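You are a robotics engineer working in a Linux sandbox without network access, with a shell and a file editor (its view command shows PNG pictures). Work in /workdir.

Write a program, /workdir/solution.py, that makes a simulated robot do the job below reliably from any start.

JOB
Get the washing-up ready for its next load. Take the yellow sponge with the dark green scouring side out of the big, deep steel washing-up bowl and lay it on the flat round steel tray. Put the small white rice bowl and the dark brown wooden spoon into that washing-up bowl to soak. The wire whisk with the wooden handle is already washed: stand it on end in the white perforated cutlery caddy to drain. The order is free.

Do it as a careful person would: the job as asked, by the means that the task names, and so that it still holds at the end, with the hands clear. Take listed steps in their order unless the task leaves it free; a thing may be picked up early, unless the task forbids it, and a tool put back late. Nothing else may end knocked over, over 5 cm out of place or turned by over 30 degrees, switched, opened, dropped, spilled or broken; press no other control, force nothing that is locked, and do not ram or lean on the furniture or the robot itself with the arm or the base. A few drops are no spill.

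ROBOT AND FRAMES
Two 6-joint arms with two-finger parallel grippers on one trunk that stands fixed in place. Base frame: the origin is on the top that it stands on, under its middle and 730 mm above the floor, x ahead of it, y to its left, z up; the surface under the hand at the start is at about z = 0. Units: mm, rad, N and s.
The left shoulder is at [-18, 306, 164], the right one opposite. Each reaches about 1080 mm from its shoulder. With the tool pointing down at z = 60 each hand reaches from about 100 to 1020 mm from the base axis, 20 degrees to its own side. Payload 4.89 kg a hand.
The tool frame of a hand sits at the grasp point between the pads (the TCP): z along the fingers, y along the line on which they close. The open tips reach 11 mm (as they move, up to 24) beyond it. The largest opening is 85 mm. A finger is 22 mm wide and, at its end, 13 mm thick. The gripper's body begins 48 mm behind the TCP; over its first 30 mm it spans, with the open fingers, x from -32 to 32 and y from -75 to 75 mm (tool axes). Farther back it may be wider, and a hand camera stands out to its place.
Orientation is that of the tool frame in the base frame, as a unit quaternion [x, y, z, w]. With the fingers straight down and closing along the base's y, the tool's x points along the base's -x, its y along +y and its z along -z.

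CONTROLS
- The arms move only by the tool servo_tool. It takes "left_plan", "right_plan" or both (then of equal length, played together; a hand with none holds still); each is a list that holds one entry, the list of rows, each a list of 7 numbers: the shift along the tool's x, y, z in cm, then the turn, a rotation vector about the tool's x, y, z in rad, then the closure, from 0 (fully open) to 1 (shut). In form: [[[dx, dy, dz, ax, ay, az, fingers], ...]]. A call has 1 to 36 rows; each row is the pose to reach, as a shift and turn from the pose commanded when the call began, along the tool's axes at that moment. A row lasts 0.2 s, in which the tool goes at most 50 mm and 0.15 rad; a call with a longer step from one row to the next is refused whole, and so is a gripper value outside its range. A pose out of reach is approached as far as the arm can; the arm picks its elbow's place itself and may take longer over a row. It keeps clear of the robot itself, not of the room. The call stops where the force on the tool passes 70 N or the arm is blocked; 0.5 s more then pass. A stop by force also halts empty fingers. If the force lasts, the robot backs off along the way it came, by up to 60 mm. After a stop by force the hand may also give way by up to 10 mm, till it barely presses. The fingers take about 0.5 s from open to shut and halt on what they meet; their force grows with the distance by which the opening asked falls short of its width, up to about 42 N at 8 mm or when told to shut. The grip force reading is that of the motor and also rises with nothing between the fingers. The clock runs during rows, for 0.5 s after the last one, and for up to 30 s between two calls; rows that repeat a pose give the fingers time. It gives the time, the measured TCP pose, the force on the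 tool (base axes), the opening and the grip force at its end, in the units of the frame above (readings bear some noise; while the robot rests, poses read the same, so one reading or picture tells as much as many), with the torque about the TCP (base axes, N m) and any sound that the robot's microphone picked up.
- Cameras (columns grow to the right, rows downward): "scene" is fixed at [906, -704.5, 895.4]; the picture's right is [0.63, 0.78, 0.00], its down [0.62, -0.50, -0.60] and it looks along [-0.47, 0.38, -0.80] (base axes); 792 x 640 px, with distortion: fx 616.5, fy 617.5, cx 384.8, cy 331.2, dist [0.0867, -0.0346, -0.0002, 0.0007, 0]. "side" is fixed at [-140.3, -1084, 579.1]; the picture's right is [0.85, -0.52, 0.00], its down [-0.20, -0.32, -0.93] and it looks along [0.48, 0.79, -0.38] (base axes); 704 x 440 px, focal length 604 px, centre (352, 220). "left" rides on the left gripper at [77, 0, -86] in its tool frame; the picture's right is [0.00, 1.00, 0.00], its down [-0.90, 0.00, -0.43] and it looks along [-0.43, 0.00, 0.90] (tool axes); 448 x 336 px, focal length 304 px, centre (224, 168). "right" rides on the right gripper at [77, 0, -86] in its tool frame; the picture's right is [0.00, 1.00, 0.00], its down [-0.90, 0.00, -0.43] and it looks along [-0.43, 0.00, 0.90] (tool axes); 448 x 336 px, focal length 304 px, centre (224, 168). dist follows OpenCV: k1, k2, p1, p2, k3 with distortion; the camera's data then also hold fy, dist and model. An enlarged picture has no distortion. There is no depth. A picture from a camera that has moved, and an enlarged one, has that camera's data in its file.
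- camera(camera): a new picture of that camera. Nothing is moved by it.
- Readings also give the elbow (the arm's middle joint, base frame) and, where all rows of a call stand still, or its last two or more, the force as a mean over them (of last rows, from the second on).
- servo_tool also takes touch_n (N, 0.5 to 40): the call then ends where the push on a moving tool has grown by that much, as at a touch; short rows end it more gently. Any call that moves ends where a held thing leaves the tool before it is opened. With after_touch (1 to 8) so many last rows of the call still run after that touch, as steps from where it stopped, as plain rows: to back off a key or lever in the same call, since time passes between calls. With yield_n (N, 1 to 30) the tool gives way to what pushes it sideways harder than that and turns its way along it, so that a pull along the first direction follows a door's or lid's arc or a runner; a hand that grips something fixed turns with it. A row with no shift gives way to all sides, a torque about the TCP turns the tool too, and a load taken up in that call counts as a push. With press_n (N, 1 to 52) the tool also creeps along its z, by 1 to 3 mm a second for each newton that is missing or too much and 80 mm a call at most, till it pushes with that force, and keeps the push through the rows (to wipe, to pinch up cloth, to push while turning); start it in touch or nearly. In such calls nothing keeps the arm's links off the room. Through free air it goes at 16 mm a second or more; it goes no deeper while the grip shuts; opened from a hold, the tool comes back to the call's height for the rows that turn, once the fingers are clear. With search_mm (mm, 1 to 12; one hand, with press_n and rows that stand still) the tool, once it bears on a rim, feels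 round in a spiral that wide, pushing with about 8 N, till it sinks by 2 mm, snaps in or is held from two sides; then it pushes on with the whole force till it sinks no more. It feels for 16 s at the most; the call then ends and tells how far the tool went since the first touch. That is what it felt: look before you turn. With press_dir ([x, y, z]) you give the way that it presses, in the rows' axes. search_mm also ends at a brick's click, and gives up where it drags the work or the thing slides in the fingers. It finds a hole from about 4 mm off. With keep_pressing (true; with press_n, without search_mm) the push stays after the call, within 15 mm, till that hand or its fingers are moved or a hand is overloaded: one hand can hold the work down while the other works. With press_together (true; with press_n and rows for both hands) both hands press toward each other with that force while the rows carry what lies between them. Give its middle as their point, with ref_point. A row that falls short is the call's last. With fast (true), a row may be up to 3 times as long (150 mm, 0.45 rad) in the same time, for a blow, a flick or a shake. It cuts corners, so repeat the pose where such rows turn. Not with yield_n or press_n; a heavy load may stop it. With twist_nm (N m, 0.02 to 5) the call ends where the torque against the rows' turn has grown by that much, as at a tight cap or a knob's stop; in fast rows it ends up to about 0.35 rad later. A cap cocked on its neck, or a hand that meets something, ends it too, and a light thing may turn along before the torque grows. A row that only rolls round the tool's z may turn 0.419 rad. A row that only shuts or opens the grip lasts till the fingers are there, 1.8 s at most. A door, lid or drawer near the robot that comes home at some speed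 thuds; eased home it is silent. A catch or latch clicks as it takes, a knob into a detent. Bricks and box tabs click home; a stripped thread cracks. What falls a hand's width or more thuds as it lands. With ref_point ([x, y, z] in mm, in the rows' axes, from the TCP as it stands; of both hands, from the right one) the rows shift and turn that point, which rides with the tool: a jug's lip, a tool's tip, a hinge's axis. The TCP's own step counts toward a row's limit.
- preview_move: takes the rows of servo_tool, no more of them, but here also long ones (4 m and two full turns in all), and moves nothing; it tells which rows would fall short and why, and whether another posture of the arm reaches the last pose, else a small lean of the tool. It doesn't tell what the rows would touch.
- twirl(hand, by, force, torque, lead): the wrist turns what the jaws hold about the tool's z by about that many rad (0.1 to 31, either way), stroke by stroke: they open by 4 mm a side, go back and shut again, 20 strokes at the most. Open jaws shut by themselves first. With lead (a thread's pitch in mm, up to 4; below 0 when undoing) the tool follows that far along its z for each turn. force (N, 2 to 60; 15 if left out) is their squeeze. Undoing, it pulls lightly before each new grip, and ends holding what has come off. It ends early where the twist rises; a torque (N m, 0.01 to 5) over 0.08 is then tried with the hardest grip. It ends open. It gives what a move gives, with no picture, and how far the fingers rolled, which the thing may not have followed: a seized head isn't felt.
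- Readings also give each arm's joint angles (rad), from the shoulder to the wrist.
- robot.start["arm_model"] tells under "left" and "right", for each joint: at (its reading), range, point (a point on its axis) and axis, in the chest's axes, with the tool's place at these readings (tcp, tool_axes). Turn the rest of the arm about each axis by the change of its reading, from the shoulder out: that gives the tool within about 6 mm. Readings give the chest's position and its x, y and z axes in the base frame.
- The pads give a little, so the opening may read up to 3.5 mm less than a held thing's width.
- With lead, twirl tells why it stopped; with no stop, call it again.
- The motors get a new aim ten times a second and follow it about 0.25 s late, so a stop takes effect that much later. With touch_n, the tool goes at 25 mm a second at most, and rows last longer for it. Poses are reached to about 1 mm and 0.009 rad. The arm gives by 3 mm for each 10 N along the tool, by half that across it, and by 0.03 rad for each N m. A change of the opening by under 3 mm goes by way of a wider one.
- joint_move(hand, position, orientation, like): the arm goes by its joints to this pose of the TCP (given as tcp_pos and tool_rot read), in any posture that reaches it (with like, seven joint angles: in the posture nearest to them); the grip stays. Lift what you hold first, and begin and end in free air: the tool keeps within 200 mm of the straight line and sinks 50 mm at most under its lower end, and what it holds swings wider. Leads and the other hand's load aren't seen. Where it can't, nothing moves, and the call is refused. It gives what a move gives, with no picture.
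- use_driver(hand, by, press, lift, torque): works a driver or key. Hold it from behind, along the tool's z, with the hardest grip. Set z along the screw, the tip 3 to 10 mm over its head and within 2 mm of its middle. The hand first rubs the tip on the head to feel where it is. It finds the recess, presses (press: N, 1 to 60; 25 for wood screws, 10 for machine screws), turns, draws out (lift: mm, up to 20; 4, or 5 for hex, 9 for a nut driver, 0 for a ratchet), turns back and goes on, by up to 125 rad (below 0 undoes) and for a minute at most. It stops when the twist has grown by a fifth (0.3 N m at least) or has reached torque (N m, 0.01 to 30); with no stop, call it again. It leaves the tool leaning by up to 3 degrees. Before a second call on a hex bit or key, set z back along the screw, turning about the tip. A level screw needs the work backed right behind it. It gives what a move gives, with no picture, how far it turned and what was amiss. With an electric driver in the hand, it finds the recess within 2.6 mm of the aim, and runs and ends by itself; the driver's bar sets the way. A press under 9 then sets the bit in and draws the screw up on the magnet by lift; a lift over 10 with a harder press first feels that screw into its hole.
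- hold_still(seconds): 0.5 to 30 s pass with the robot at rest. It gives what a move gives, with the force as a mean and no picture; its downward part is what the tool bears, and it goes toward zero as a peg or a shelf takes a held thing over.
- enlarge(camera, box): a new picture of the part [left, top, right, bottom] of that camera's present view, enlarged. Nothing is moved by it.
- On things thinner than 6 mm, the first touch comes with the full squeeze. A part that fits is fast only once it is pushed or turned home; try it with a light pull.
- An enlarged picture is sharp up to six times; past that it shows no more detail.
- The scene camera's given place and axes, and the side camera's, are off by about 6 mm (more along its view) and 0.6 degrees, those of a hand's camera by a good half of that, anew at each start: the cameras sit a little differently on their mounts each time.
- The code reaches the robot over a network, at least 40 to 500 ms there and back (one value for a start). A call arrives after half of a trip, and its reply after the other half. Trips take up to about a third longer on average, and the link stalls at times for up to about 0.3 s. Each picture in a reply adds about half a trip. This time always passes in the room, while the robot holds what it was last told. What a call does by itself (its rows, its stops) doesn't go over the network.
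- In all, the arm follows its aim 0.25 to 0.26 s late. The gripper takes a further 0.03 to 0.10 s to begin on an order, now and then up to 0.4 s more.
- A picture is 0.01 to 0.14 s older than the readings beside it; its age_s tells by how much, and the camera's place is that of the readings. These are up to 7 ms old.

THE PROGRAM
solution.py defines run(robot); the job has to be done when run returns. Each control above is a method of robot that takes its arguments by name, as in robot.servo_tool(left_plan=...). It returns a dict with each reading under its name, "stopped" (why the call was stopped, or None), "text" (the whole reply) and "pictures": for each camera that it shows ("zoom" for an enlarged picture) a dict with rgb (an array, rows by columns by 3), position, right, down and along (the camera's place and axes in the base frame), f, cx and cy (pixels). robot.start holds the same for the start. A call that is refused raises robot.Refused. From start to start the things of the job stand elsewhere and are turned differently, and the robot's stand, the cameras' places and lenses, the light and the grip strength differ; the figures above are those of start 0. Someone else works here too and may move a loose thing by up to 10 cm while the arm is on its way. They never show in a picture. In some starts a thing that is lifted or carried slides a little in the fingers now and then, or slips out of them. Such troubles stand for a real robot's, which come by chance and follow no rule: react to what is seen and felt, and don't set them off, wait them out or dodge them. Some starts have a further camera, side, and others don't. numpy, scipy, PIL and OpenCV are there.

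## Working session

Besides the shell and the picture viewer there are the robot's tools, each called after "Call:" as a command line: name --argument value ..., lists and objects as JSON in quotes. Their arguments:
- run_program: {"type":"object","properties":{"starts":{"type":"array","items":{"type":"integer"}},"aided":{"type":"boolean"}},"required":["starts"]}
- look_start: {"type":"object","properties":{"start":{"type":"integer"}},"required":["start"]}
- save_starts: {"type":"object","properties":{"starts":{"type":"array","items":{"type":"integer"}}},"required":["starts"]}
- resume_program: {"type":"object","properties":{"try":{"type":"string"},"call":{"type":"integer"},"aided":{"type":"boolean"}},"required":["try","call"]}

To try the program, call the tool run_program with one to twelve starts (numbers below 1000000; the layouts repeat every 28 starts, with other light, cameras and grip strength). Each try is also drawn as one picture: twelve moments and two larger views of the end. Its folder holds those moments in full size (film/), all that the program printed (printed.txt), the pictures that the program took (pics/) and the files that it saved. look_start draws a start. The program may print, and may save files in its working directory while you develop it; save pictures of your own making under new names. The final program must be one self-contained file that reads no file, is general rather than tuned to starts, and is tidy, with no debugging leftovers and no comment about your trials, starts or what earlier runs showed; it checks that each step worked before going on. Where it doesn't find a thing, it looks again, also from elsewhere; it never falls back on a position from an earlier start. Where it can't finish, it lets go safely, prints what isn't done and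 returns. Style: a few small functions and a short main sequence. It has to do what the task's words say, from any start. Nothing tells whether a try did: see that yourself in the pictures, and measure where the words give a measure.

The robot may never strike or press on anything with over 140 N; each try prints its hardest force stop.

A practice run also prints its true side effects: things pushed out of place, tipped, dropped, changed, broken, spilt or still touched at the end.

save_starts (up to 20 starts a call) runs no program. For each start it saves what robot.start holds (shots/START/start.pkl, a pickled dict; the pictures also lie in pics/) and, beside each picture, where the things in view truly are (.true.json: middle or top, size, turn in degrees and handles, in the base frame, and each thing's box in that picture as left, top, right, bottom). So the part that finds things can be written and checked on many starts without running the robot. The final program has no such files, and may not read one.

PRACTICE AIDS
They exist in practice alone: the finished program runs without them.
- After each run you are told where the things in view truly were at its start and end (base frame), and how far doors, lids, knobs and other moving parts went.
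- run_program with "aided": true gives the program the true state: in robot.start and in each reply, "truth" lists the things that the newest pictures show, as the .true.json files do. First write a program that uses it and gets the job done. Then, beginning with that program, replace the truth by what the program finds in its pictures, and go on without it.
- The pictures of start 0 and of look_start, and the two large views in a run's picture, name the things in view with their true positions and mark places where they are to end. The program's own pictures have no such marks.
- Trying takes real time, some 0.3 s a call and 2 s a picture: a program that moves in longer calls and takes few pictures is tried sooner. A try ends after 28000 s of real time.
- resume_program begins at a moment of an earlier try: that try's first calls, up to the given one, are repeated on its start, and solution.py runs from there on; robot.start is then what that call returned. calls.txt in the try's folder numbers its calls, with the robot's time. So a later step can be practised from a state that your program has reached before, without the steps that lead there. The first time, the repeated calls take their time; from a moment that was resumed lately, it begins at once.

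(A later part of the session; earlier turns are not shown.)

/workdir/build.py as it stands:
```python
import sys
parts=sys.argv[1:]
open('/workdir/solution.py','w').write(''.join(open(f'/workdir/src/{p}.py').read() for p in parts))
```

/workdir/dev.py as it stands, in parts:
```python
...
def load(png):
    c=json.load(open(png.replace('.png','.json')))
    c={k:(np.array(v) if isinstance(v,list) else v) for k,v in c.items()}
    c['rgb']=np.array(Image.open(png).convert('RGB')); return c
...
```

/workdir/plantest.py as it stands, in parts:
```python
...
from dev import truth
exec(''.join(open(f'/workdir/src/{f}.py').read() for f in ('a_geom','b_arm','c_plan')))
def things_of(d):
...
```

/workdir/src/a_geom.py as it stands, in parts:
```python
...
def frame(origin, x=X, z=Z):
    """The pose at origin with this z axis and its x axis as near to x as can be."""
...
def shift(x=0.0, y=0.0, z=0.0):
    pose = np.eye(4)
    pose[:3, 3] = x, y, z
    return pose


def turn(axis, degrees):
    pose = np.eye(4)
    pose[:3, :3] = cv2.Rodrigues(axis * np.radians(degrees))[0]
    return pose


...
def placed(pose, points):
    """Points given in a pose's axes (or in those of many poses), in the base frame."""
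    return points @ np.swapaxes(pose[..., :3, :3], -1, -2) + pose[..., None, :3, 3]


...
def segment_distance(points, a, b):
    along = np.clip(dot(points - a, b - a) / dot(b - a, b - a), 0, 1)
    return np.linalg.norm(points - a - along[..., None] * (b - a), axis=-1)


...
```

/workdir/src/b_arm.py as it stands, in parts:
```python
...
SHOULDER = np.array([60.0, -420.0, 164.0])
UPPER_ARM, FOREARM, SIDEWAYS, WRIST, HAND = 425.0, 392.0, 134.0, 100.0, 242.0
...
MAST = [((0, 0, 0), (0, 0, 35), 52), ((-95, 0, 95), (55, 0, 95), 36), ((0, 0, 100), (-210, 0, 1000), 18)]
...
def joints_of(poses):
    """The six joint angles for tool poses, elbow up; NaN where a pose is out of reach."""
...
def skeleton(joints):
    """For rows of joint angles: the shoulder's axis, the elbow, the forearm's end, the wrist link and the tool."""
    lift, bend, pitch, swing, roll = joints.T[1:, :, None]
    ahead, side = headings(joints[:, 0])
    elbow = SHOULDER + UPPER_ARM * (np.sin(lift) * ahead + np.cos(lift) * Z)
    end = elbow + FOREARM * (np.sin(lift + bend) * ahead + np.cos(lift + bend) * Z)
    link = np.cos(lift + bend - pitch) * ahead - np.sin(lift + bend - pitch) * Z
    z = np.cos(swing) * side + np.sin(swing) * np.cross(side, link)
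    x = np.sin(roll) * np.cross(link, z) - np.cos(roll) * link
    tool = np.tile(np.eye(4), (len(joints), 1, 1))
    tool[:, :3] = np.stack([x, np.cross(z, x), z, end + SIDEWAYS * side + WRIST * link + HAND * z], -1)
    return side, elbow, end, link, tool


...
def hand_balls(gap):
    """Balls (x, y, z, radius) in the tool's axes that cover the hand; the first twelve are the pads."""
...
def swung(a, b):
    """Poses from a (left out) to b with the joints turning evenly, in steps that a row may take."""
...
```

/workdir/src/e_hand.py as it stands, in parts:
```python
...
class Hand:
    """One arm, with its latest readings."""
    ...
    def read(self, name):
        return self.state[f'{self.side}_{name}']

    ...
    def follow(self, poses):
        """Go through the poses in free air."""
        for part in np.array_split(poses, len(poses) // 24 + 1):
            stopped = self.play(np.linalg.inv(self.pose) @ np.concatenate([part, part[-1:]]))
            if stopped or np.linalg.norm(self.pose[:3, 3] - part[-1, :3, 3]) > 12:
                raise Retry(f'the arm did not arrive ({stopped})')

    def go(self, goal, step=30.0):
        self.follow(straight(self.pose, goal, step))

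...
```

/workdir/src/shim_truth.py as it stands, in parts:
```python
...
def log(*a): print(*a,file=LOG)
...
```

```bash
cd /workdir
cat > src/exp.py <<'E'

def self_parts(T,gap=30):
    joints=joints_of(T[None]); balls=hand_balls(gap)
    side, elbow, end, link, tool = (part[:, None] for part in skeleton(joints))
    steps = np.linspace(0, 1, 5)[:, None]
    wrist = np.concatenate([end + (175 * steps - 20) * side, end + SIDEWAYS * side + (80 * steps - 30) * link], 1)
    points = np.concatenate([placed(tool[:, 0], balls[:, :3]), wrist], 1); radii = np.r_[balls[:, 3], np.full(10, 47)]
    own = [(SHOULDER * (1, 1, 0), SHOULDER, 75), (SHOULDER, SHOULDER + 145 * side, 65),(SHOULDER + 138 * side, elbow + 138 * side, 55)] + [(np.array(a), np.array(b), r) for a, b, r in MAST]
    m=[(segment_distance(points, a, b) - radii - radius)[0] for a, b, radius in own]
    m.append((segment_distance(points[:, :len(balls) - 4], elbow, end) - radii[:len(balls) - 4] - 45)[0])
    return np.array([x.min() for x in m]),[int(x.argmin()) for x in m],joints[0]
def run(robot):
    import pickle
    left,hand=Hand(robot,'left'),Hand(robot,'right')
    left.go(frame((420,330,450),-X,-Z),40)
    hand.opening=30; hand.follow(swung(hand.pose,frame((420,-250,330),-X,-Z)))
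    rng=np.random.default_rng(0); out=[]
    while len(out)<260:
        p=np.array([rng.uniform(-60,330),rng.uniform(-520,-50),rng.uniform(25,250)])
        T=shift(*p)@turn(Z,rng.uniform(0,360))@turn(Y,rng.uniform(0,55))@turn(Z,rng.uniform(0,360))@frame(np.zeros(3),-X,-Z)
        q=joints_of(T)
        if np.isnan(q).any() or q[2]>2.85 or abs(q[5])>3: continue
        m,_,_=self_parts(T)
        if not -45<m.min()<25: continue
        top=shift(z=380-p[2])@T
        if np.isnan(joints_of(top)).any(): continue
        a=swung(hand.pose,top); a=a[np.linspace(0,len(a)-1,8).astype(int)]
        b=np.linspace(top,T,20)[1:]; P=np.concatenate([a,b])
        if np.isnan(joints_of(P)).any(): continue
        loc=np.linalg.inv(hand.pose)@P
        rv=Rotation.from_matrix(loc[:,:3,:3]).as_rotvec()
        if np.linalg.norm(np.diff(rv,axis=0),axis=1).max()>2: continue
        rows=np.column_stack([loc[:,:3,3]/10,rv,np.full(len(P),.65)])
        try: t=robot.preview_move(right_plan=[rows.tolist()])['text']
        except robot.Refused as e: t='REFUSED '+str(e)
        out.append((P,t))
    pickle.dump(out,open('prev.pkl','wb'))
E
python3 build.py a_geom b_arm c_plan e_hand shim_truth exp
```

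```text
(no output)
```

Call:
run_program --starts '[0]'

```text
start 0: the program ran to its end; ended at 93 s after 262 calls; force stops 0; side effects: none; picture: runs/008_start0/film.png
truly, at the start (base frame, mm): scouring sponge middle [645.0, -521.0, 41.0]; round steel tray top [585.0, -200.0, 3.0], turned -90.0 degrees; rice bowl middle [65.0, -146.0, 31.0], turned -167.0 degrees; steel washing bowl top [595.0, -527.0, 3.0], turned -90.0 degrees; wooden eating spoon middle [255.0, -431.0, 4.0], turned 45.0 degrees; wire egg whisk middle [388.0, -246.0, 9.0], turned -90.0 degrees; cutlery caddy top [302.0, -214.0, 2.0], turned 67.0 degrees; lid middle [595.0, 255.0, 282.0], turned 90.0 degrees; measuring jug middle [500.0, 120.0, 73.0], turned 60.0 degrees; plastic cup middle [400.0, -750.0, 56.0], turned -90.0 degrees; steel washing bowl middle [595.0, -507.0, 69.0], turned -90.0 degrees; olive oil bottle middle [595.0, 255.0, 144.0], turned 90.0 degrees
truly, at the end (base frame, mm): scouring sponge middle [645.0, -521.0, 41.0]; round steel tray top [585.0, -200.0, 3.0], turned -90.0 degrees; rice bowl middle [65.0, -146.0, 31.0], turned -167.0 degrees; steel washing bowl top [595.0, -527.0, 3.0], turned -90.0 degrees; wooden eating spoon middle [255.0, -431.0, 4.0], turned 45.0 degrees; wire egg whisk middle [388.0, -246.0, 9.0], turned -90.0 degrees; cutlery caddy top [302.0, -214.0, 2.0], turned 67.0 degrees; lid middle [595.0, 255.0, 282.0], turned 90.0 degrees; cutlery caddy middle [304.0, -210.0, 54.0], turned 66.0 degrees; spray bottle trigger middle [198.0, 442.0, 225.0], turned to -0.0 degrees (shut 0.0, open 20.0); round steel tray middle [585.0, -200.0, 20.0], turned -90.0 degrees; olive oil bottle middle [595.0, 255.0, 144.0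], turned 90.0 degrees; steel washing bowl middle [595.0, -507.0, 69.0], turned -90.0 degrees; spray bottle middle [230.0, 460.0, 135.0], turned 30.0 degrees; kitchen scale middle [460.0, 380.0, 9.0], turned 90.0 degrees; measuring jug middle [500.0, 120.0, 73.0], turned 60.0 degrees
truly, parts that move: spray bottle trigger turns from 0 (shut) to 20 (open) degrees: -0 at the start, -0 to -0 on the way, -0 at the end
```

```bash
cd /workdir; cp src/exp.py src/exp_prev.py; python3 - <<'E'
import pickle,re,glob,collections
import numpy as np
exec(''.join(open(f'/workdir/src/{f}.py').read() for f in ('a_geom','b_arm','exp_prev')))
out=pickle.load(open(sorted(glob.glob('runs/*/prev.pkl'))[-1],'rb'))
print(collections.Counter(re.sub(r'[-\d.]+','#',t)[:130] for _,t in out).most_common(8))
names=['column','shoulder','upper','puck','bracket','rod','forearm']
okmin=collections.defaultdict(list); bad=[]
for P,t in out:
    m=re.search(r'rows? (\d+)',t); k=int(m.group(1))-1 if m and 'short' in t else len(P)
    if 'REFUSED' in t: continue
    if k>0:
        ms=np.array([self_parts(T)[0] for T in P[:k]]).min(0)
        for n,v in zip(names,ms): okmin[n].append(round(v))
    if k<len(P):
        d,i,q=self_parts(P[k]); bad.append((round(d.min()),names[d.argmin()],i[d.argmin()],k,q.round(1).tolist(),re.search(r'\(row \d+: ([^;]*)',t).group(1)[:40]))
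for n in names: print(n,sorted(okmin[n])[:14])
print(len(bad)); 
for b in sorted(bad,reverse=True)[:30]: print(b)
E
```

```text
[('every row is in reach', 74), ("right hand would fall short: row #, # (row #: the arm would meet the robot's body; short by # mm and # rad; no clear posture reach", 22), ("right hand would fall short: row #, #, #, #, #, #, #, #, # (row #: the arm would meet the robot's body; short by # mm and # rad; n", 20), ("right hand would fall short: row # (row #: the arm would meet the robot's body; short by # mm and # rad; no clear posture reaches ", 18), ("right hand would fall short: row #, #, #, #, #, #, #, # (row #: the arm would meet the robot's body; short by # mm and # rad; no c", 18), ("right hand would fall short: row #, #, #, # (row #: the arm would meet the robot's body; short by # mm and # rad; no clear posture", 13), ("right hand would fall short: row #, #, #, #, #, #, #, #, #, # (row #: the arm would meet the robot's body; short by # mm and # rad", 12), ("right hand would fall short: row #, #, # (row #: the arm would meet the robot's body; short by # mm and # rad; no clear posture re", 12)]
column [1, 1, 10, 12, 13, 13, 14, 14, 16, 16, 16, 18, 18, 19]
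shoulder [-17, -9, -2, -2, 1, 2, 2, 3, 4, 7, 7, 9, 10, 10]
upper [-1, 13, 15, 15, 15, 17, 17, 18, 19, 19, 19, 19, 20, 20]
puck [9, 17, 22, 29, 29, 31, 31, 32, 32, 34, 36, 38, 38, 41]
bracket [-35, -17, -11, -8, -5, -4, -1, 5, 5, 7, 10, 11, 12, 12]
rod [-10, -6, -6, -6, -6, -6, -6, -4, -4, -3, -2, -1, 0, 0]
forearm [-1, 12, 15, 18, 23, 26, 28, 29, 30, 34, 34, 35, 36, 36]
186
(99, 'forearm', 49, 8, [-1.1, -1.0, 2.0, 1.2, 1.5, -0.0], "the arm would meet the robot's body")
(80, 'forearm', 31, 7, [-3.6, -0.6, 1.9, 0.5, 1.8, -2.6], 'joint 1 at its end (1 is at the shoulder')
(77, 'forearm', 49, 7, [-3.0, -0.7, 1.9, 0.8, 1.9, -1.7], 'joint 1 at its end (1 is at the shoulder')
(74, 'forearm', 49, 9, [-1.2, -1.0, 2.0, 0.5, 1.9, 1.8], "the arm would meet the robot's body")
(73, 'shoulder', 3, 13, [-1.2, -1.0, 2.2, 1.2, 1.6, 0.9], "the arm would meet the robot's body")
(61, 'forearm', 45, 7, [-3.5, -0.8, 1.9, 0.8, 2.0, -1.4], 'joint 1 at its end (1 is at the shoulder')
(59, 'shoulder', 3, 18, [-1.3, -1.0, 2.2, 1.2, 1.6, 0.9], "the arm would meet the robot's body")
(27, 'shoulder', 9, 19, [-0.3, -1.1, 2.5, 1.4, 1.6, -0.6], "the arm would meet the robot's body")
(25, 'shoulder', 6, 21, [0.6, -1.0, 2.4, 1.4, 1.6, -2.4], "the arm would meet the robot's body")
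(24, 'column', 0, 19, [0.7, -0.9, 2.2, 0.7, 1.9, -0.8], "the arm would meet the robot's body")
(23, 'column', 9, 21, [-1.3, -0.6, 2.2, 0.8, 2.0, 1.0], "the arm would meet the robot's body")
(22, 'upper', 3, 21, [-1.0, -0.8, 2.2, 0.6, 1.3, -1.3], "the arm would meet the robot's body")
(22, 'shoulder', 9, 17, [1.1, -0.8, 2.4, 1.3, 1.5, -0.2], "the arm would meet the robot's body")
(22, 'column', 9, 24, [0.6, -0.1, 2.5, 1.6, 2.0, -1.4], "the arm would meet the robot's body")
(21, 'shoulder', 9, 18, [-1.0, -1.2, 2.3, 0.9, 1.2, -2.5], "the arm would meet the robot's body")
(21, 'column', 0, 19, [-1.9, -1.2, 2.2, 0.7, 1.9, -0.6], "the arm would meet the robot's body")
(20, 'upper', 3, 18, [0.5, -0.8, 2.2, 0.7, 1.3, -1.0], "the arm would meet the robot's body")
(20, 'shoulder', 32, 21, [-1.4, -1.0, 2.3, 0.5, 2.0, 1.7], "the arm would meet the robot's body")
(19, 'upper', 0, 21, [-0.3, -0.6, 2.2, 0.9, 1.6, 2.7], "the arm would meet the robot's body")
(19, 'shoulder', 14, 19, [0.8, -1.1, 2.5, 1.4, 1.6, 2.2], "the arm would meet the robot's body")
(19, 'shoulder', 3, 22, [-1.0, -0.5, 2.4, 1.2, 1.3, -0.5], "the arm would meet the robot's body")
(19, 'shoulder', 3, 20, [0.4, -0.9, 2.4, 1.2, 1.3, -0.1], "the arm would meet the robot's body")
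(19, 'shoulder', 0, 23, [-2.6, -1.1, 2.3, 0.6, 1.9, -1.5], "the arm would meet the robot's body")
(19, 'shoulder', 0, 19, [-0.9, -1.0, 2.2, 0.9, 1.4, 1.0], "the arm would meet the robot's body")
(19, 'shoulder', 0, 19, [-1.7, -0.5, 2.2, 0.9, 1.4, -0.1], "the arm would meet the robot's body")
(19, 'column', 3, 23, [-1.0, -0.5, 2.3, 1.1, 2.0, 1.5], "the arm would meet the robot's body")
(19, 'column', 3, 20, [-0.1, -1.0, 2.3, 1.1, 2.1, 1.8], "the arm would meet the robot's body")
(19, 'column', 3, 20, [-0.5, -1.2, 2.3, 1.1, 2.1, 1.6], "the arm would meet the robot's body")
(18, 'upper', 6, 21, [-0.5, -0.9, 2.2, 0.8, 1.6, -1.7], "the arm would meet the robot's body")
(18, 'shoulder', 32, 19, [2.0, -1.0, 2.3, 0.5, 1.9, 1.6], "the arm would meet the robot's body")
```

```bash
cd /workdir && ls -la . src runs && cat build.py dev.py mont.py pl.sh
```

```text
.:
total 84
drwxr-xr-x  7 agent agent  4096 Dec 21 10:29 .
drwxr-xr-x 22 root  root   4096 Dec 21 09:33 ..
-rw-r--r--  1 agent agent   130 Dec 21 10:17 build.py
-rw-r--r--  1 agent agent  1843 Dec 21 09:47 dev.py
-rw-r--r--  1 agent agent   724 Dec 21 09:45 mont.py
drwxr-xr-x  2 agent agent  4096 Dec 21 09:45 pics
-rwxr-xr-x  1 agent agent   289 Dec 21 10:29 pl.sh
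-rw-r--r--  1 agent agent  1957 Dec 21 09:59 plantest.py
drwxr-xr-x 11 agent agent  4096 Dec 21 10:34 runs
drwxr-xr-x 30 agent agent  4096 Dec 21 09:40 shots
-rw-r--r--  1 agent agent 22770 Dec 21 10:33 solution.py
drwxr-xr-x  2 agent agent  4096 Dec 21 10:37 src
drwxr-xr-x  3 agent agent  4096 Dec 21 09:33 start0
-rw-r--r--  1 agent agent   688 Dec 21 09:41 summ.py
-rw-r--r--  1 agent agent   886 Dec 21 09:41 summ2.py

runs:
total 44
drwxr-xr-x 11 agent agent 4096 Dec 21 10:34 .
drwxr-xr-x  7 agent agent 4096 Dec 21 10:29 ..
drwxr-xr-x  4 agent agent 4096 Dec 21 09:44 003_start0
drwxr-xr-x  4 agent agent 4096 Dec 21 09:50 004_start22
drwxr-xr-x  4 agent agent 4096 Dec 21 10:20 005_start0
drwxr-xr-x  4 agent agent 4096 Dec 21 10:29 006_start0
drwxr-xr-x  4 agent agent 4096 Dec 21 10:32 007_start0
drwxr-xr-x  4 agent agent 4096 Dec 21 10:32 007_start1
drwxr-xr-x  4 agent agent 4096 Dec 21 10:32 007_start2
drwxr-xr-x  4 agent agent 4096 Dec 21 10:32 007_start3
drwxr-xr-x  4 agent agent 4096 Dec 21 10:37 008_start0

src:
total 48
drwxr-xr-x 2 agent agent 4096 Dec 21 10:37 .
drwxr-xr-x 7 agent agent 4096 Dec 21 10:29 ..
-rw-r--r-- 1 agent agent 3352 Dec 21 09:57 a_geom.py
-rw-r--r-- 1 agent agent 8045 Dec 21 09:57 b_arm.py
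-rw-r--r-- 1 agent agent 5483 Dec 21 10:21 c_plan.py
-rw-r--r-- 1 agent agent 2108 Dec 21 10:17 e_hand.py
-rw-r--r-- 1 agent agent 2242 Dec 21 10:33 exp.py
-rw-r--r-- 1 agent agent 2242 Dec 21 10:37 exp_prev.py
-rw-r--r-- 1 agent agent 3050 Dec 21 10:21 shim_phys.py
-rw-r--r-- 1 agent agent 1540 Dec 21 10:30 shim_truth.py
import sys
parts=sys.argv[1:]
open('/workdir/solution.py','w').write(''.join(open(f'/workdir/src/{p}.py').read() for p in parts))
import json,pickle,glob,numpy as np,cv2
from PIL import Image
def load(png):
    c=json.load(open(png.replace('.png','.json')))
    c={k:(np.array(v) if isinstance(v,list) else v) for k,v in c.items()}
    c['rgb']=np.array(Image.open(png).convert('RGB')); return c
def start(s): return pickle.load(open(f'/workdir/shots/{s}/start.pkl','rb'))
def proj(c,P):
    d=np.asarray(P,float)-c['position']; z=d@c['along']; x=d@c['right']/z; y=d@c['down']/z
    if 'dist' in c:
        k1,k2,p1,p2,k3=c['dist'][:5]; r=x*x+y*y; g=1+k1*r+k2*r*r+k3*r**3
        x,y=x*g+2*p1*x*y+p2*(r+2*x*x),y*g+p1*(r+2*y*y)+2*p2*x*y
    return np.stack([c['cx']+c['f']*x,c['cy']+c.get('fy',c['f'])*y],-1)
def ray(c,u,v):
    x=(u-c['cx'])/c['f']; y=(v-c['cy'])/c.get('fy',c['f'])
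    if 'dist' in c: x,y=cv2.undistortPoints(np.array([[[x,y]]],float),np.eye(3),np.array(c['dist'],float))[0,0]
    return c['along']+x*c['right']+y*c['down']
def onz(c,u,v,z):
    d=ray(c,u,v); return c['position']+d*(z-c['position'][2])/d[2]
def rect(c,o,ex,ey,w,h,res=1.0):
    a,b=np.meshgrid(np.arange(0,w,res),np.arange(0,h,res))
    P=np.array(o)+a[...,None]*np.array(ex)+b[...,None]*np.array(ey)
    uv=(proj(c,P)-0.5).astype(np.float32)
    return cv2.remap(c['rgb'],uv[...,0],uv[...,1],cv2.INTER_CUBIC)
def grid(im,res,step=50,o=(0,0),s=(1,1)):
    im=im.copy(); n=int(step/res)
    for i in range(0,im.shape[1],n):
        im[::3,i]=(255,0,0); cv2.putText(im,str(int(o[0]+s[0]*i*res)),(i+2,10),0,.35,(255,255,0),1)
    for i in range(0,im.shape[0],n):
        im[i,::3]=(255,0,0); cv2.putText(im,str(int(o[1]+s[1]*i*res)),(2,i+10),0,.35,(255,255,0),1)
    return im
def truth(s):
    d={}
    for f in sorted(glob.glob(f'/workdir/shots/{s}/pics/*.true.json')):
        for t in json.load(open(f))['things']:
            d[t['name']+('_top' if 'top' in t else '')]=t
    return d
import sys
from PIL import Image, ImageDraw
def mont(files,out,cols=3,w=600,labels=None):
    ims=[Image.open(f).convert('RGB') if isinstance(f,str) else Image.fromarray(f) for f in files]
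    ims=[im.resize((w,int(im.height*w/im.width)),Image.LANCZOS) for im in ims]
    h=max(im.height for im in ims); rows=(len(ims)+cols-1)//cols
    W=Image.new('RGB',(w*cols,h*rows))
    for i,im in enumerate(ims):
        lab=labels[i] if labels else (files[i][-28:] if isinstance(files[i],str) else str(i))
        ImageDraw.Draw(im).text((3,3),lab,fill=(255,0,255))
        W.paste(im,(w*(i%cols),h*(i//cols)))
    W.save(out,quality=88)
if __name__=='__main__':
    mont(sys.argv[4:],sys.argv[1],int(sys.argv[2]),int(sys.argv[3]))
#!/bin/bash
sed -e "s/; the commanded pose.*//" -e "s/the force on the tool changed by as much as was asked/TOUCH/" -e "s/ (right hand)//" -e "s/'name': '[a-z ]*', //" -e "s/'size': [^]]*], //" -e "s/ None \[\]//" -e "s/\.0\b//g" $1/printed.txt | grep -v "TRUTH scene" | cut -c1-${2:-190}
```

```bash
cd /workdir && cat src/a_geom.py src/b_arm.py
```

```text
"""Get the washing-up ready: sponge onto the tray, spoon and rice bowl into the basin, whisk into the caddy.

The right hand does the work. It finds each thing in its pictures, chooses a grasp and a resting place that keep
the arm clear of everything else, and looks again afterwards. Units are mm, rad and N; poses are 4 x 4 matrices.
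"""
from itertools import product

import cv2
import numpy as np
from scipy.spatial import cKDTree
from scipy.spatial.transform import Rotation

X, Y, Z = np.eye(3)


class Retry(Exception):
    """A step did not go as planned; the things have to be looked at again."""


# ---------------------------------------------------------------- geometry

def frame(origin, x=X, z=Z):
    """The pose at origin with this z axis and its x axis as near to x as can be."""
    z = unit(z)
    y = unit(np.cross(z, x))
    pose = np.eye(4)
    pose[:3] = np.column_stack([np.cross(y, z), y, z, origin])
    return pose


def shift(x=0.0, y=0.0, z=0.0):
    pose = np.eye(4)
    pose[:3, 3] = x, y, z
    return pose


def turn(axis, degrees):
    pose = np.eye(4)
    pose[:3, :3] = cv2.Rodrigues(axis * np.radians(degrees))[0]
    return pose


def unit(v):
    return v / (np.linalg.norm(v, axis=-1, keepdims=True) + 1e-12)


def dot(a, b):
    return np.sum(a * b, axis=-1)


def placed(pose, points):
    """Points given in a pose's axes (or in those of many poses), in the base frame."""
    return points @ np.swapaxes(pose[..., :3, :3], -1, -2) + pose[..., None, :3, 3]


def line(a, b, step):
    return np.linspace(a, b, int(np.linalg.norm(np.subtract(b, a)) / step) + 2)


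def segment_distance(points, a, b):
    along = np.clip(dot(points - a, b - a) / dot(b - a, b - a), 0, 1)
    return np.linalg.norm(points - a - along[..., None] * (b - a), axis=-1)


def lathe(profile, square=False):
    """Points on the surface that a profile of (radius, z) sweeps round the z axis."""
    rings = []
    for radius, z in np.vstack([line(a, b, 5)[:-1] for a, b in zip(profile, profile[1:])] + [profile[-1]]):
        angle = np.linspace(0, 2 * np.pi, 8 * int(radius / 5 + 1), endpoint=False)
        ring = np.column_stack([np.cos(angle), np.sin(angle)])
        if square:
            ring /= np.abs(ring).max(axis=1, keepdims=True)
        rings.append(np.column_stack([radius * ring, np.full(len(ring), z)]))
    return np.vstack(rings)


def block(low, high):
    return np.array(list(product(*[line(a, b, 7) for a, b in zip(low, high)])))


# Vessels stand on their z = 0 and leave out their floors; the basin's step makes room for a fitting on its wall.
# The spoon and the whisk run along z from the end of the handle, with x up. The sponge is thin along its y.
SHAPES = {
    'basin': lathe([(108, 20), (108, 72), (141, 72), (152, 139), (167, 139), (167, 130), (156, 128), (131, 3)]),
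    'tray': lathe([(122, 12), (142, 41), (149, 41), (135, 12)]),
    'caddy': np.vstack([lathe([(33, 3), (34, 107), (40, 107), (37, 3)], square=True),
                        block((45, -33, 103), (51, 33, 107))]),
    'bowl': lathe([(30, 0), (33, 9), (50, 24), (62, 44), (68, 61), (63, 61), (46, 27)]),
    'spoon': lathe([(5, 0), (4, 150), (14, 168), (14, 186), (4, 200)]) * (0.3, 1, 1),
    'whisk': lathe([(7, 0), (9, 45), (7, 85), (3, 86), (3, 104), (10, 140), (9, 178)]),
    'sponge': block((-58, -16, -36), (58, 16, 36)),
}


# ---------------------------------------------------------------- the right arm and the room it needs

SHOULDER = np.array([60.0, -420.0, 164.0])
UPPER_ARM, FOREARM, SIDEWAYS, WRIST, HAND = 425.0, 392.0, 134.0, 100.0, 242.0
JOINT_LOW = np.array([-2.0, -1.2, 0.35, -1.05, 0.45, -2.95])
JOINT_HIGH = np.array([2.4, 1.85, 2.78, 4.6, 2.7, 2.95])
MAST = [((0, 0, 0), (0, 0, 35), 52), ((-95, 0, 95), (55, 0, 95), 36), ((0, 0, 100), (-210, 0, 1000), 18)]


def headings(angle):
    zero = np.zeros_like(angle)
    return np.stack([np.cos(angle), np.sin(angle), zero], -1), np.stack([-np.sin(angle), np.cos(angle), zero], -1)


def joints_of(poses):
    """The six joint angles for tool poses, elbow up; NaN where a pose is out of reach."""
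    x, z = poses[..., :3, 0], poses[..., :3, 2]
    wrist = poses[..., :3, 3] - HAND * z - SHOULDER
    with np.errstate(invalid='ignore'):
        pan = np.arctan2(wrist[..., 1], wrist[..., 0]) - np.arcsin(SIDEWAYS / np.hypot(wrist[..., 0], wrist[..., 1]))
        ahead, side = headings(pan)
        link = unit(np.cross(z, side))
        out, up = dot(wrist - WRIST * link, ahead), (wrist - WRIST * link)[..., 2]
        bend = np.arccos((out ** 2 + up ** 2 - UPPER_ARM ** 2 - FOREARM ** 2) / (2 * UPPER_ARM * FOREARM))
        lift = np.arctan2(out, up) - np.arctan2(FOREARM * np.sin(bend), UPPER_ARM + FOREARM * np.cos(bend))
        pitch = lift + bend - np.arctan2(-link[..., 2], dot(link, ahead))
        roll = np.arctan2(dot(x, np.cross(link, z)), -dot(x, link))
        return np.stack([pan, lift, bend, pitch, np.arccos(dot(z, side)), roll], -1)


def skeleton(joints):
    """For rows of joint angles: the shoulder's axis, the elbow, the forearm's end, the wrist link and the tool."""
    lift, bend, pitch, swing, roll = joints.T[1:, :, None]
    ahead, side = headings(joints[:, 0])
    elbow = SHOULDER + UPPER_ARM * (np.sin(lift) * ahead + np.cos(lift) * Z)
    end = elbow + FOREARM * (np.sin(lift + bend) * ahead + np.cos(lift + bend) * Z)
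    link = np.cos(lift + bend - pitch) * ahead - np.sin(lift + bend - pitch) * Z
    z = np.cos(swing) * side + np.sin(swing) * np.cross(side, link)
    x = np.sin(roll) * np.cross(link, z) - np.cos(roll) * link
    tool = np.tile(np.eye(4), (len(joints), 1, 1))
    tool[:, :3] = np.stack([x, np.cross(z, x), z, end + SIDEWAYS * side + WRIST * link + HAND * z], -1)
    return side, elbow, end, link, tool


def tip_reach(gap):
    """How far the fingertips stand beyond the TCP at this opening."""
    return np.sqrt(57 ** 2 - (gap / 2 - 5) ** 2) - 33


def hand_balls(gap):
    """Balls (x, y, z, radius) in the tool's axes that cover the hand; the first twelve are the pads."""
    tip = tip_reach(gap)
    pads = [(x, s * (gap / 2 + 6.5), tip - back, 6.5) for s, x, back in product((-1, 1), (-5, 5), (6, 18, 30))]
    knuckles = [(0, s * (gap / 2 + 17), tip - 52, 15) for s in (-1, 1)]
    links = [(x, s * (69 - k), -43 - 9 * k, 8) for s, x, k in product((-1, 1), (-6, 6), range(6))]
    body = [(0, 0, -72, 27), (0, -18, -82, 28), (0, 18, -82, 28), (0, 0, -95, 37), (0, -48, -88, 14), (0, 48, -88, 14),
            (-42, 0, -100, 24), (81, 0, -101, 23), (55, 0, -118, 15)]
    wrist = [(0, 0, -back, 42 if back < 200 else 47) for back in range(122, 273, 25)]
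    return np.array(pads + knuckles + links + body + wrist)


class Room:
    """What the arm has to keep clear of, given the poses of the things; the held thing rides with the tool."""

    def __init__(self, things, without=None):
        clouds = [placed(pose, SHAPES[name]) for name, pose in things.items() if name != without]
        self.tree = cKDTree(np.vstack(clouds + [[0, 0, -1000]]))
        self.known = cKDTree(np.vstack([placed(pose, SHAPES[name][::20])[:, :2] for name, pose in things.items()]
                                       + [SHOULDER[:2]]))

    def distance(self, points):
        return np.minimum(self.tree.query(points, distance_upper_bound=90)[0], 90)

    def clearance(self, poses, gap, load=None):
        """The least free distance round the arm and its load (points in the tool's axes) for each tool pose."""
        poses = np.asarray(poses)
        joints = joints_of(poses.reshape(-1, 4, 4))
        reached = np.all((joints > JOINT_LOW) & (joints < JOINT_HIGH), axis=1)
        free = np.full(len(joints), -99.0)
        if reached.any():
            free[reached] = self.free_round(joints[reached], hand_balls(gap), load)
        return free.reshape(poses.shape[:-2])

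    def free_round(self, joints, balls, load):
        side, elbow, end, link, tool = (part[:, None] for part in skeleton(joints))
        steps = np.linspace(0, 1, 5)[:, None]
        wrist = np.concatenate([end + (175 * steps - 20) * side, end + SIDEWAYS * side + (80 * steps - 30) * link], 1)
        points = np.concatenate([placed(tool[:, 0], balls[:, :3]), wrist], 1)
        radii = np.r_[balls[:, 3], np.full(10, 47)]
        if load is not None:
            points = np.concatenate([points, placed(tool[:, 0], load)], 1)
            radii = np.r_[radii, np.zeros(len(load))]
        body = slice(12, len(balls) + 10)
        # Away from the things of the job the table may hold anything, so the arm has to stay high there.
        clutter = np.clip(1.3 * (self.known.query(points[:, body, :2])[0] - 90), 0, 300)
        own = [(SHOULDER * (1, 1, 0), SHOULDER, 75), (SHOULDER, SHOULDER + 145 * side, 65),
               (SHOULDER + 138 * side, elbow + 138 * side, 55)] + [(np.array(a), np.array(b), r) for a, b, r in MAST]
        forearm = elbow + steps * (end - elbow)
        margins = [self.distance(points) - radii, points[:, body, 2] - radii[body] - clutter,
                   self.distance(SHOULDER + (60 + 100 * steps) * side) - 60,
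                   segment_distance(points[:, :len(balls) - 4], elbow, end) - radii[:len(balls) - 4] - 55,
                   segment_distance(forearm, *own[-1][:2]) - 100]
        margins += [segment_distance(points, a, b) - radii - radius - 10 for a, b, radius in own]
        return np.min([margin.min(axis=1) for margin in margins], axis=0)


def straight(a, b, step=40.0):
    """Poses from a (left out) to b along a line, in steps that a row may take."""
    twist = Rotation.from_matrix(a[:3, :3].T @ b[:3, :3]).as_rotvec()
    count = int(max(np.linalg.norm(b[:3, 3] - a[:3, 3]) / step, np.linalg.norm(twist) / 0.12)) + 1
    share = np.linspace(0, 1, count + 1)[1:, None]
    poses = np.tile(np.eye(4), (count, 1, 1))
    poses[:, :3, :3] = a[:3, :3] @ Rotation.from_rotvec(share * twist).as_matrix()
    poses[:, :3, 3] = a[:3, 3] + share * (b[:3, 3] - a[:3, 3])
    return poses


def swung(a, b):
    """Poses from a (left out) to b with the joints turning evenly, in steps that a row may take."""
    ends = joints_of(np.array([a, b]))
    if np.isnan(ends).any():
        return straight(a, b)
    poses = skeleton(np.linspace(*ends, 301))[-1]
    turns = Rotation.from_matrix(np.swapaxes(poses[:-1, :3, :3], 1, 2) @ poses[1:, :3, :3]).magnitude()
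    rows = np.cumsum(np.maximum(np.linalg.norm(np.diff(poses[:, :3, 3], axis=0), axis=1) / 36, turns / 0.11))
    return poses[1:][np.minimum(np.searchsorted(rows, np.linspace(0, rows[-1], int(rows[-1]) + 2)[1:]), 299)]


def route(room, start, goal, gap, load=None):
    """The lowest clear way between two poses in free air."""
    middle = frame((480, -330, 380), -X, -Z)
    ways = [[]] + [[shift(z=a) @ start, shift(z=b) @ goal]
                   for a, b in sorted(product((0, 50, 110, 200), repeat=2), key=sum)[1:]]
    ways += [[shift(z=a) @ start, middle, shift(z=b) @ goal] for a, b in product((0, 110), repeat=2)]
    needed = min(15, room.clearance([start, goal], gap, load).min() - 2)
    for way in ways:
        stops = [start] + way + [goal]
        legs = [(straight if way and k in (0, len(way)) else swung)(a, b) for k, (a, b) in enumerate(zip(stops, stops[1:]))]
        poses = np.concatenate(legs)
        if room.clearance(poses, gap, load).min() >= max(needed, -30):
            return poses
    raise Retry('no clear way for the arm')
```

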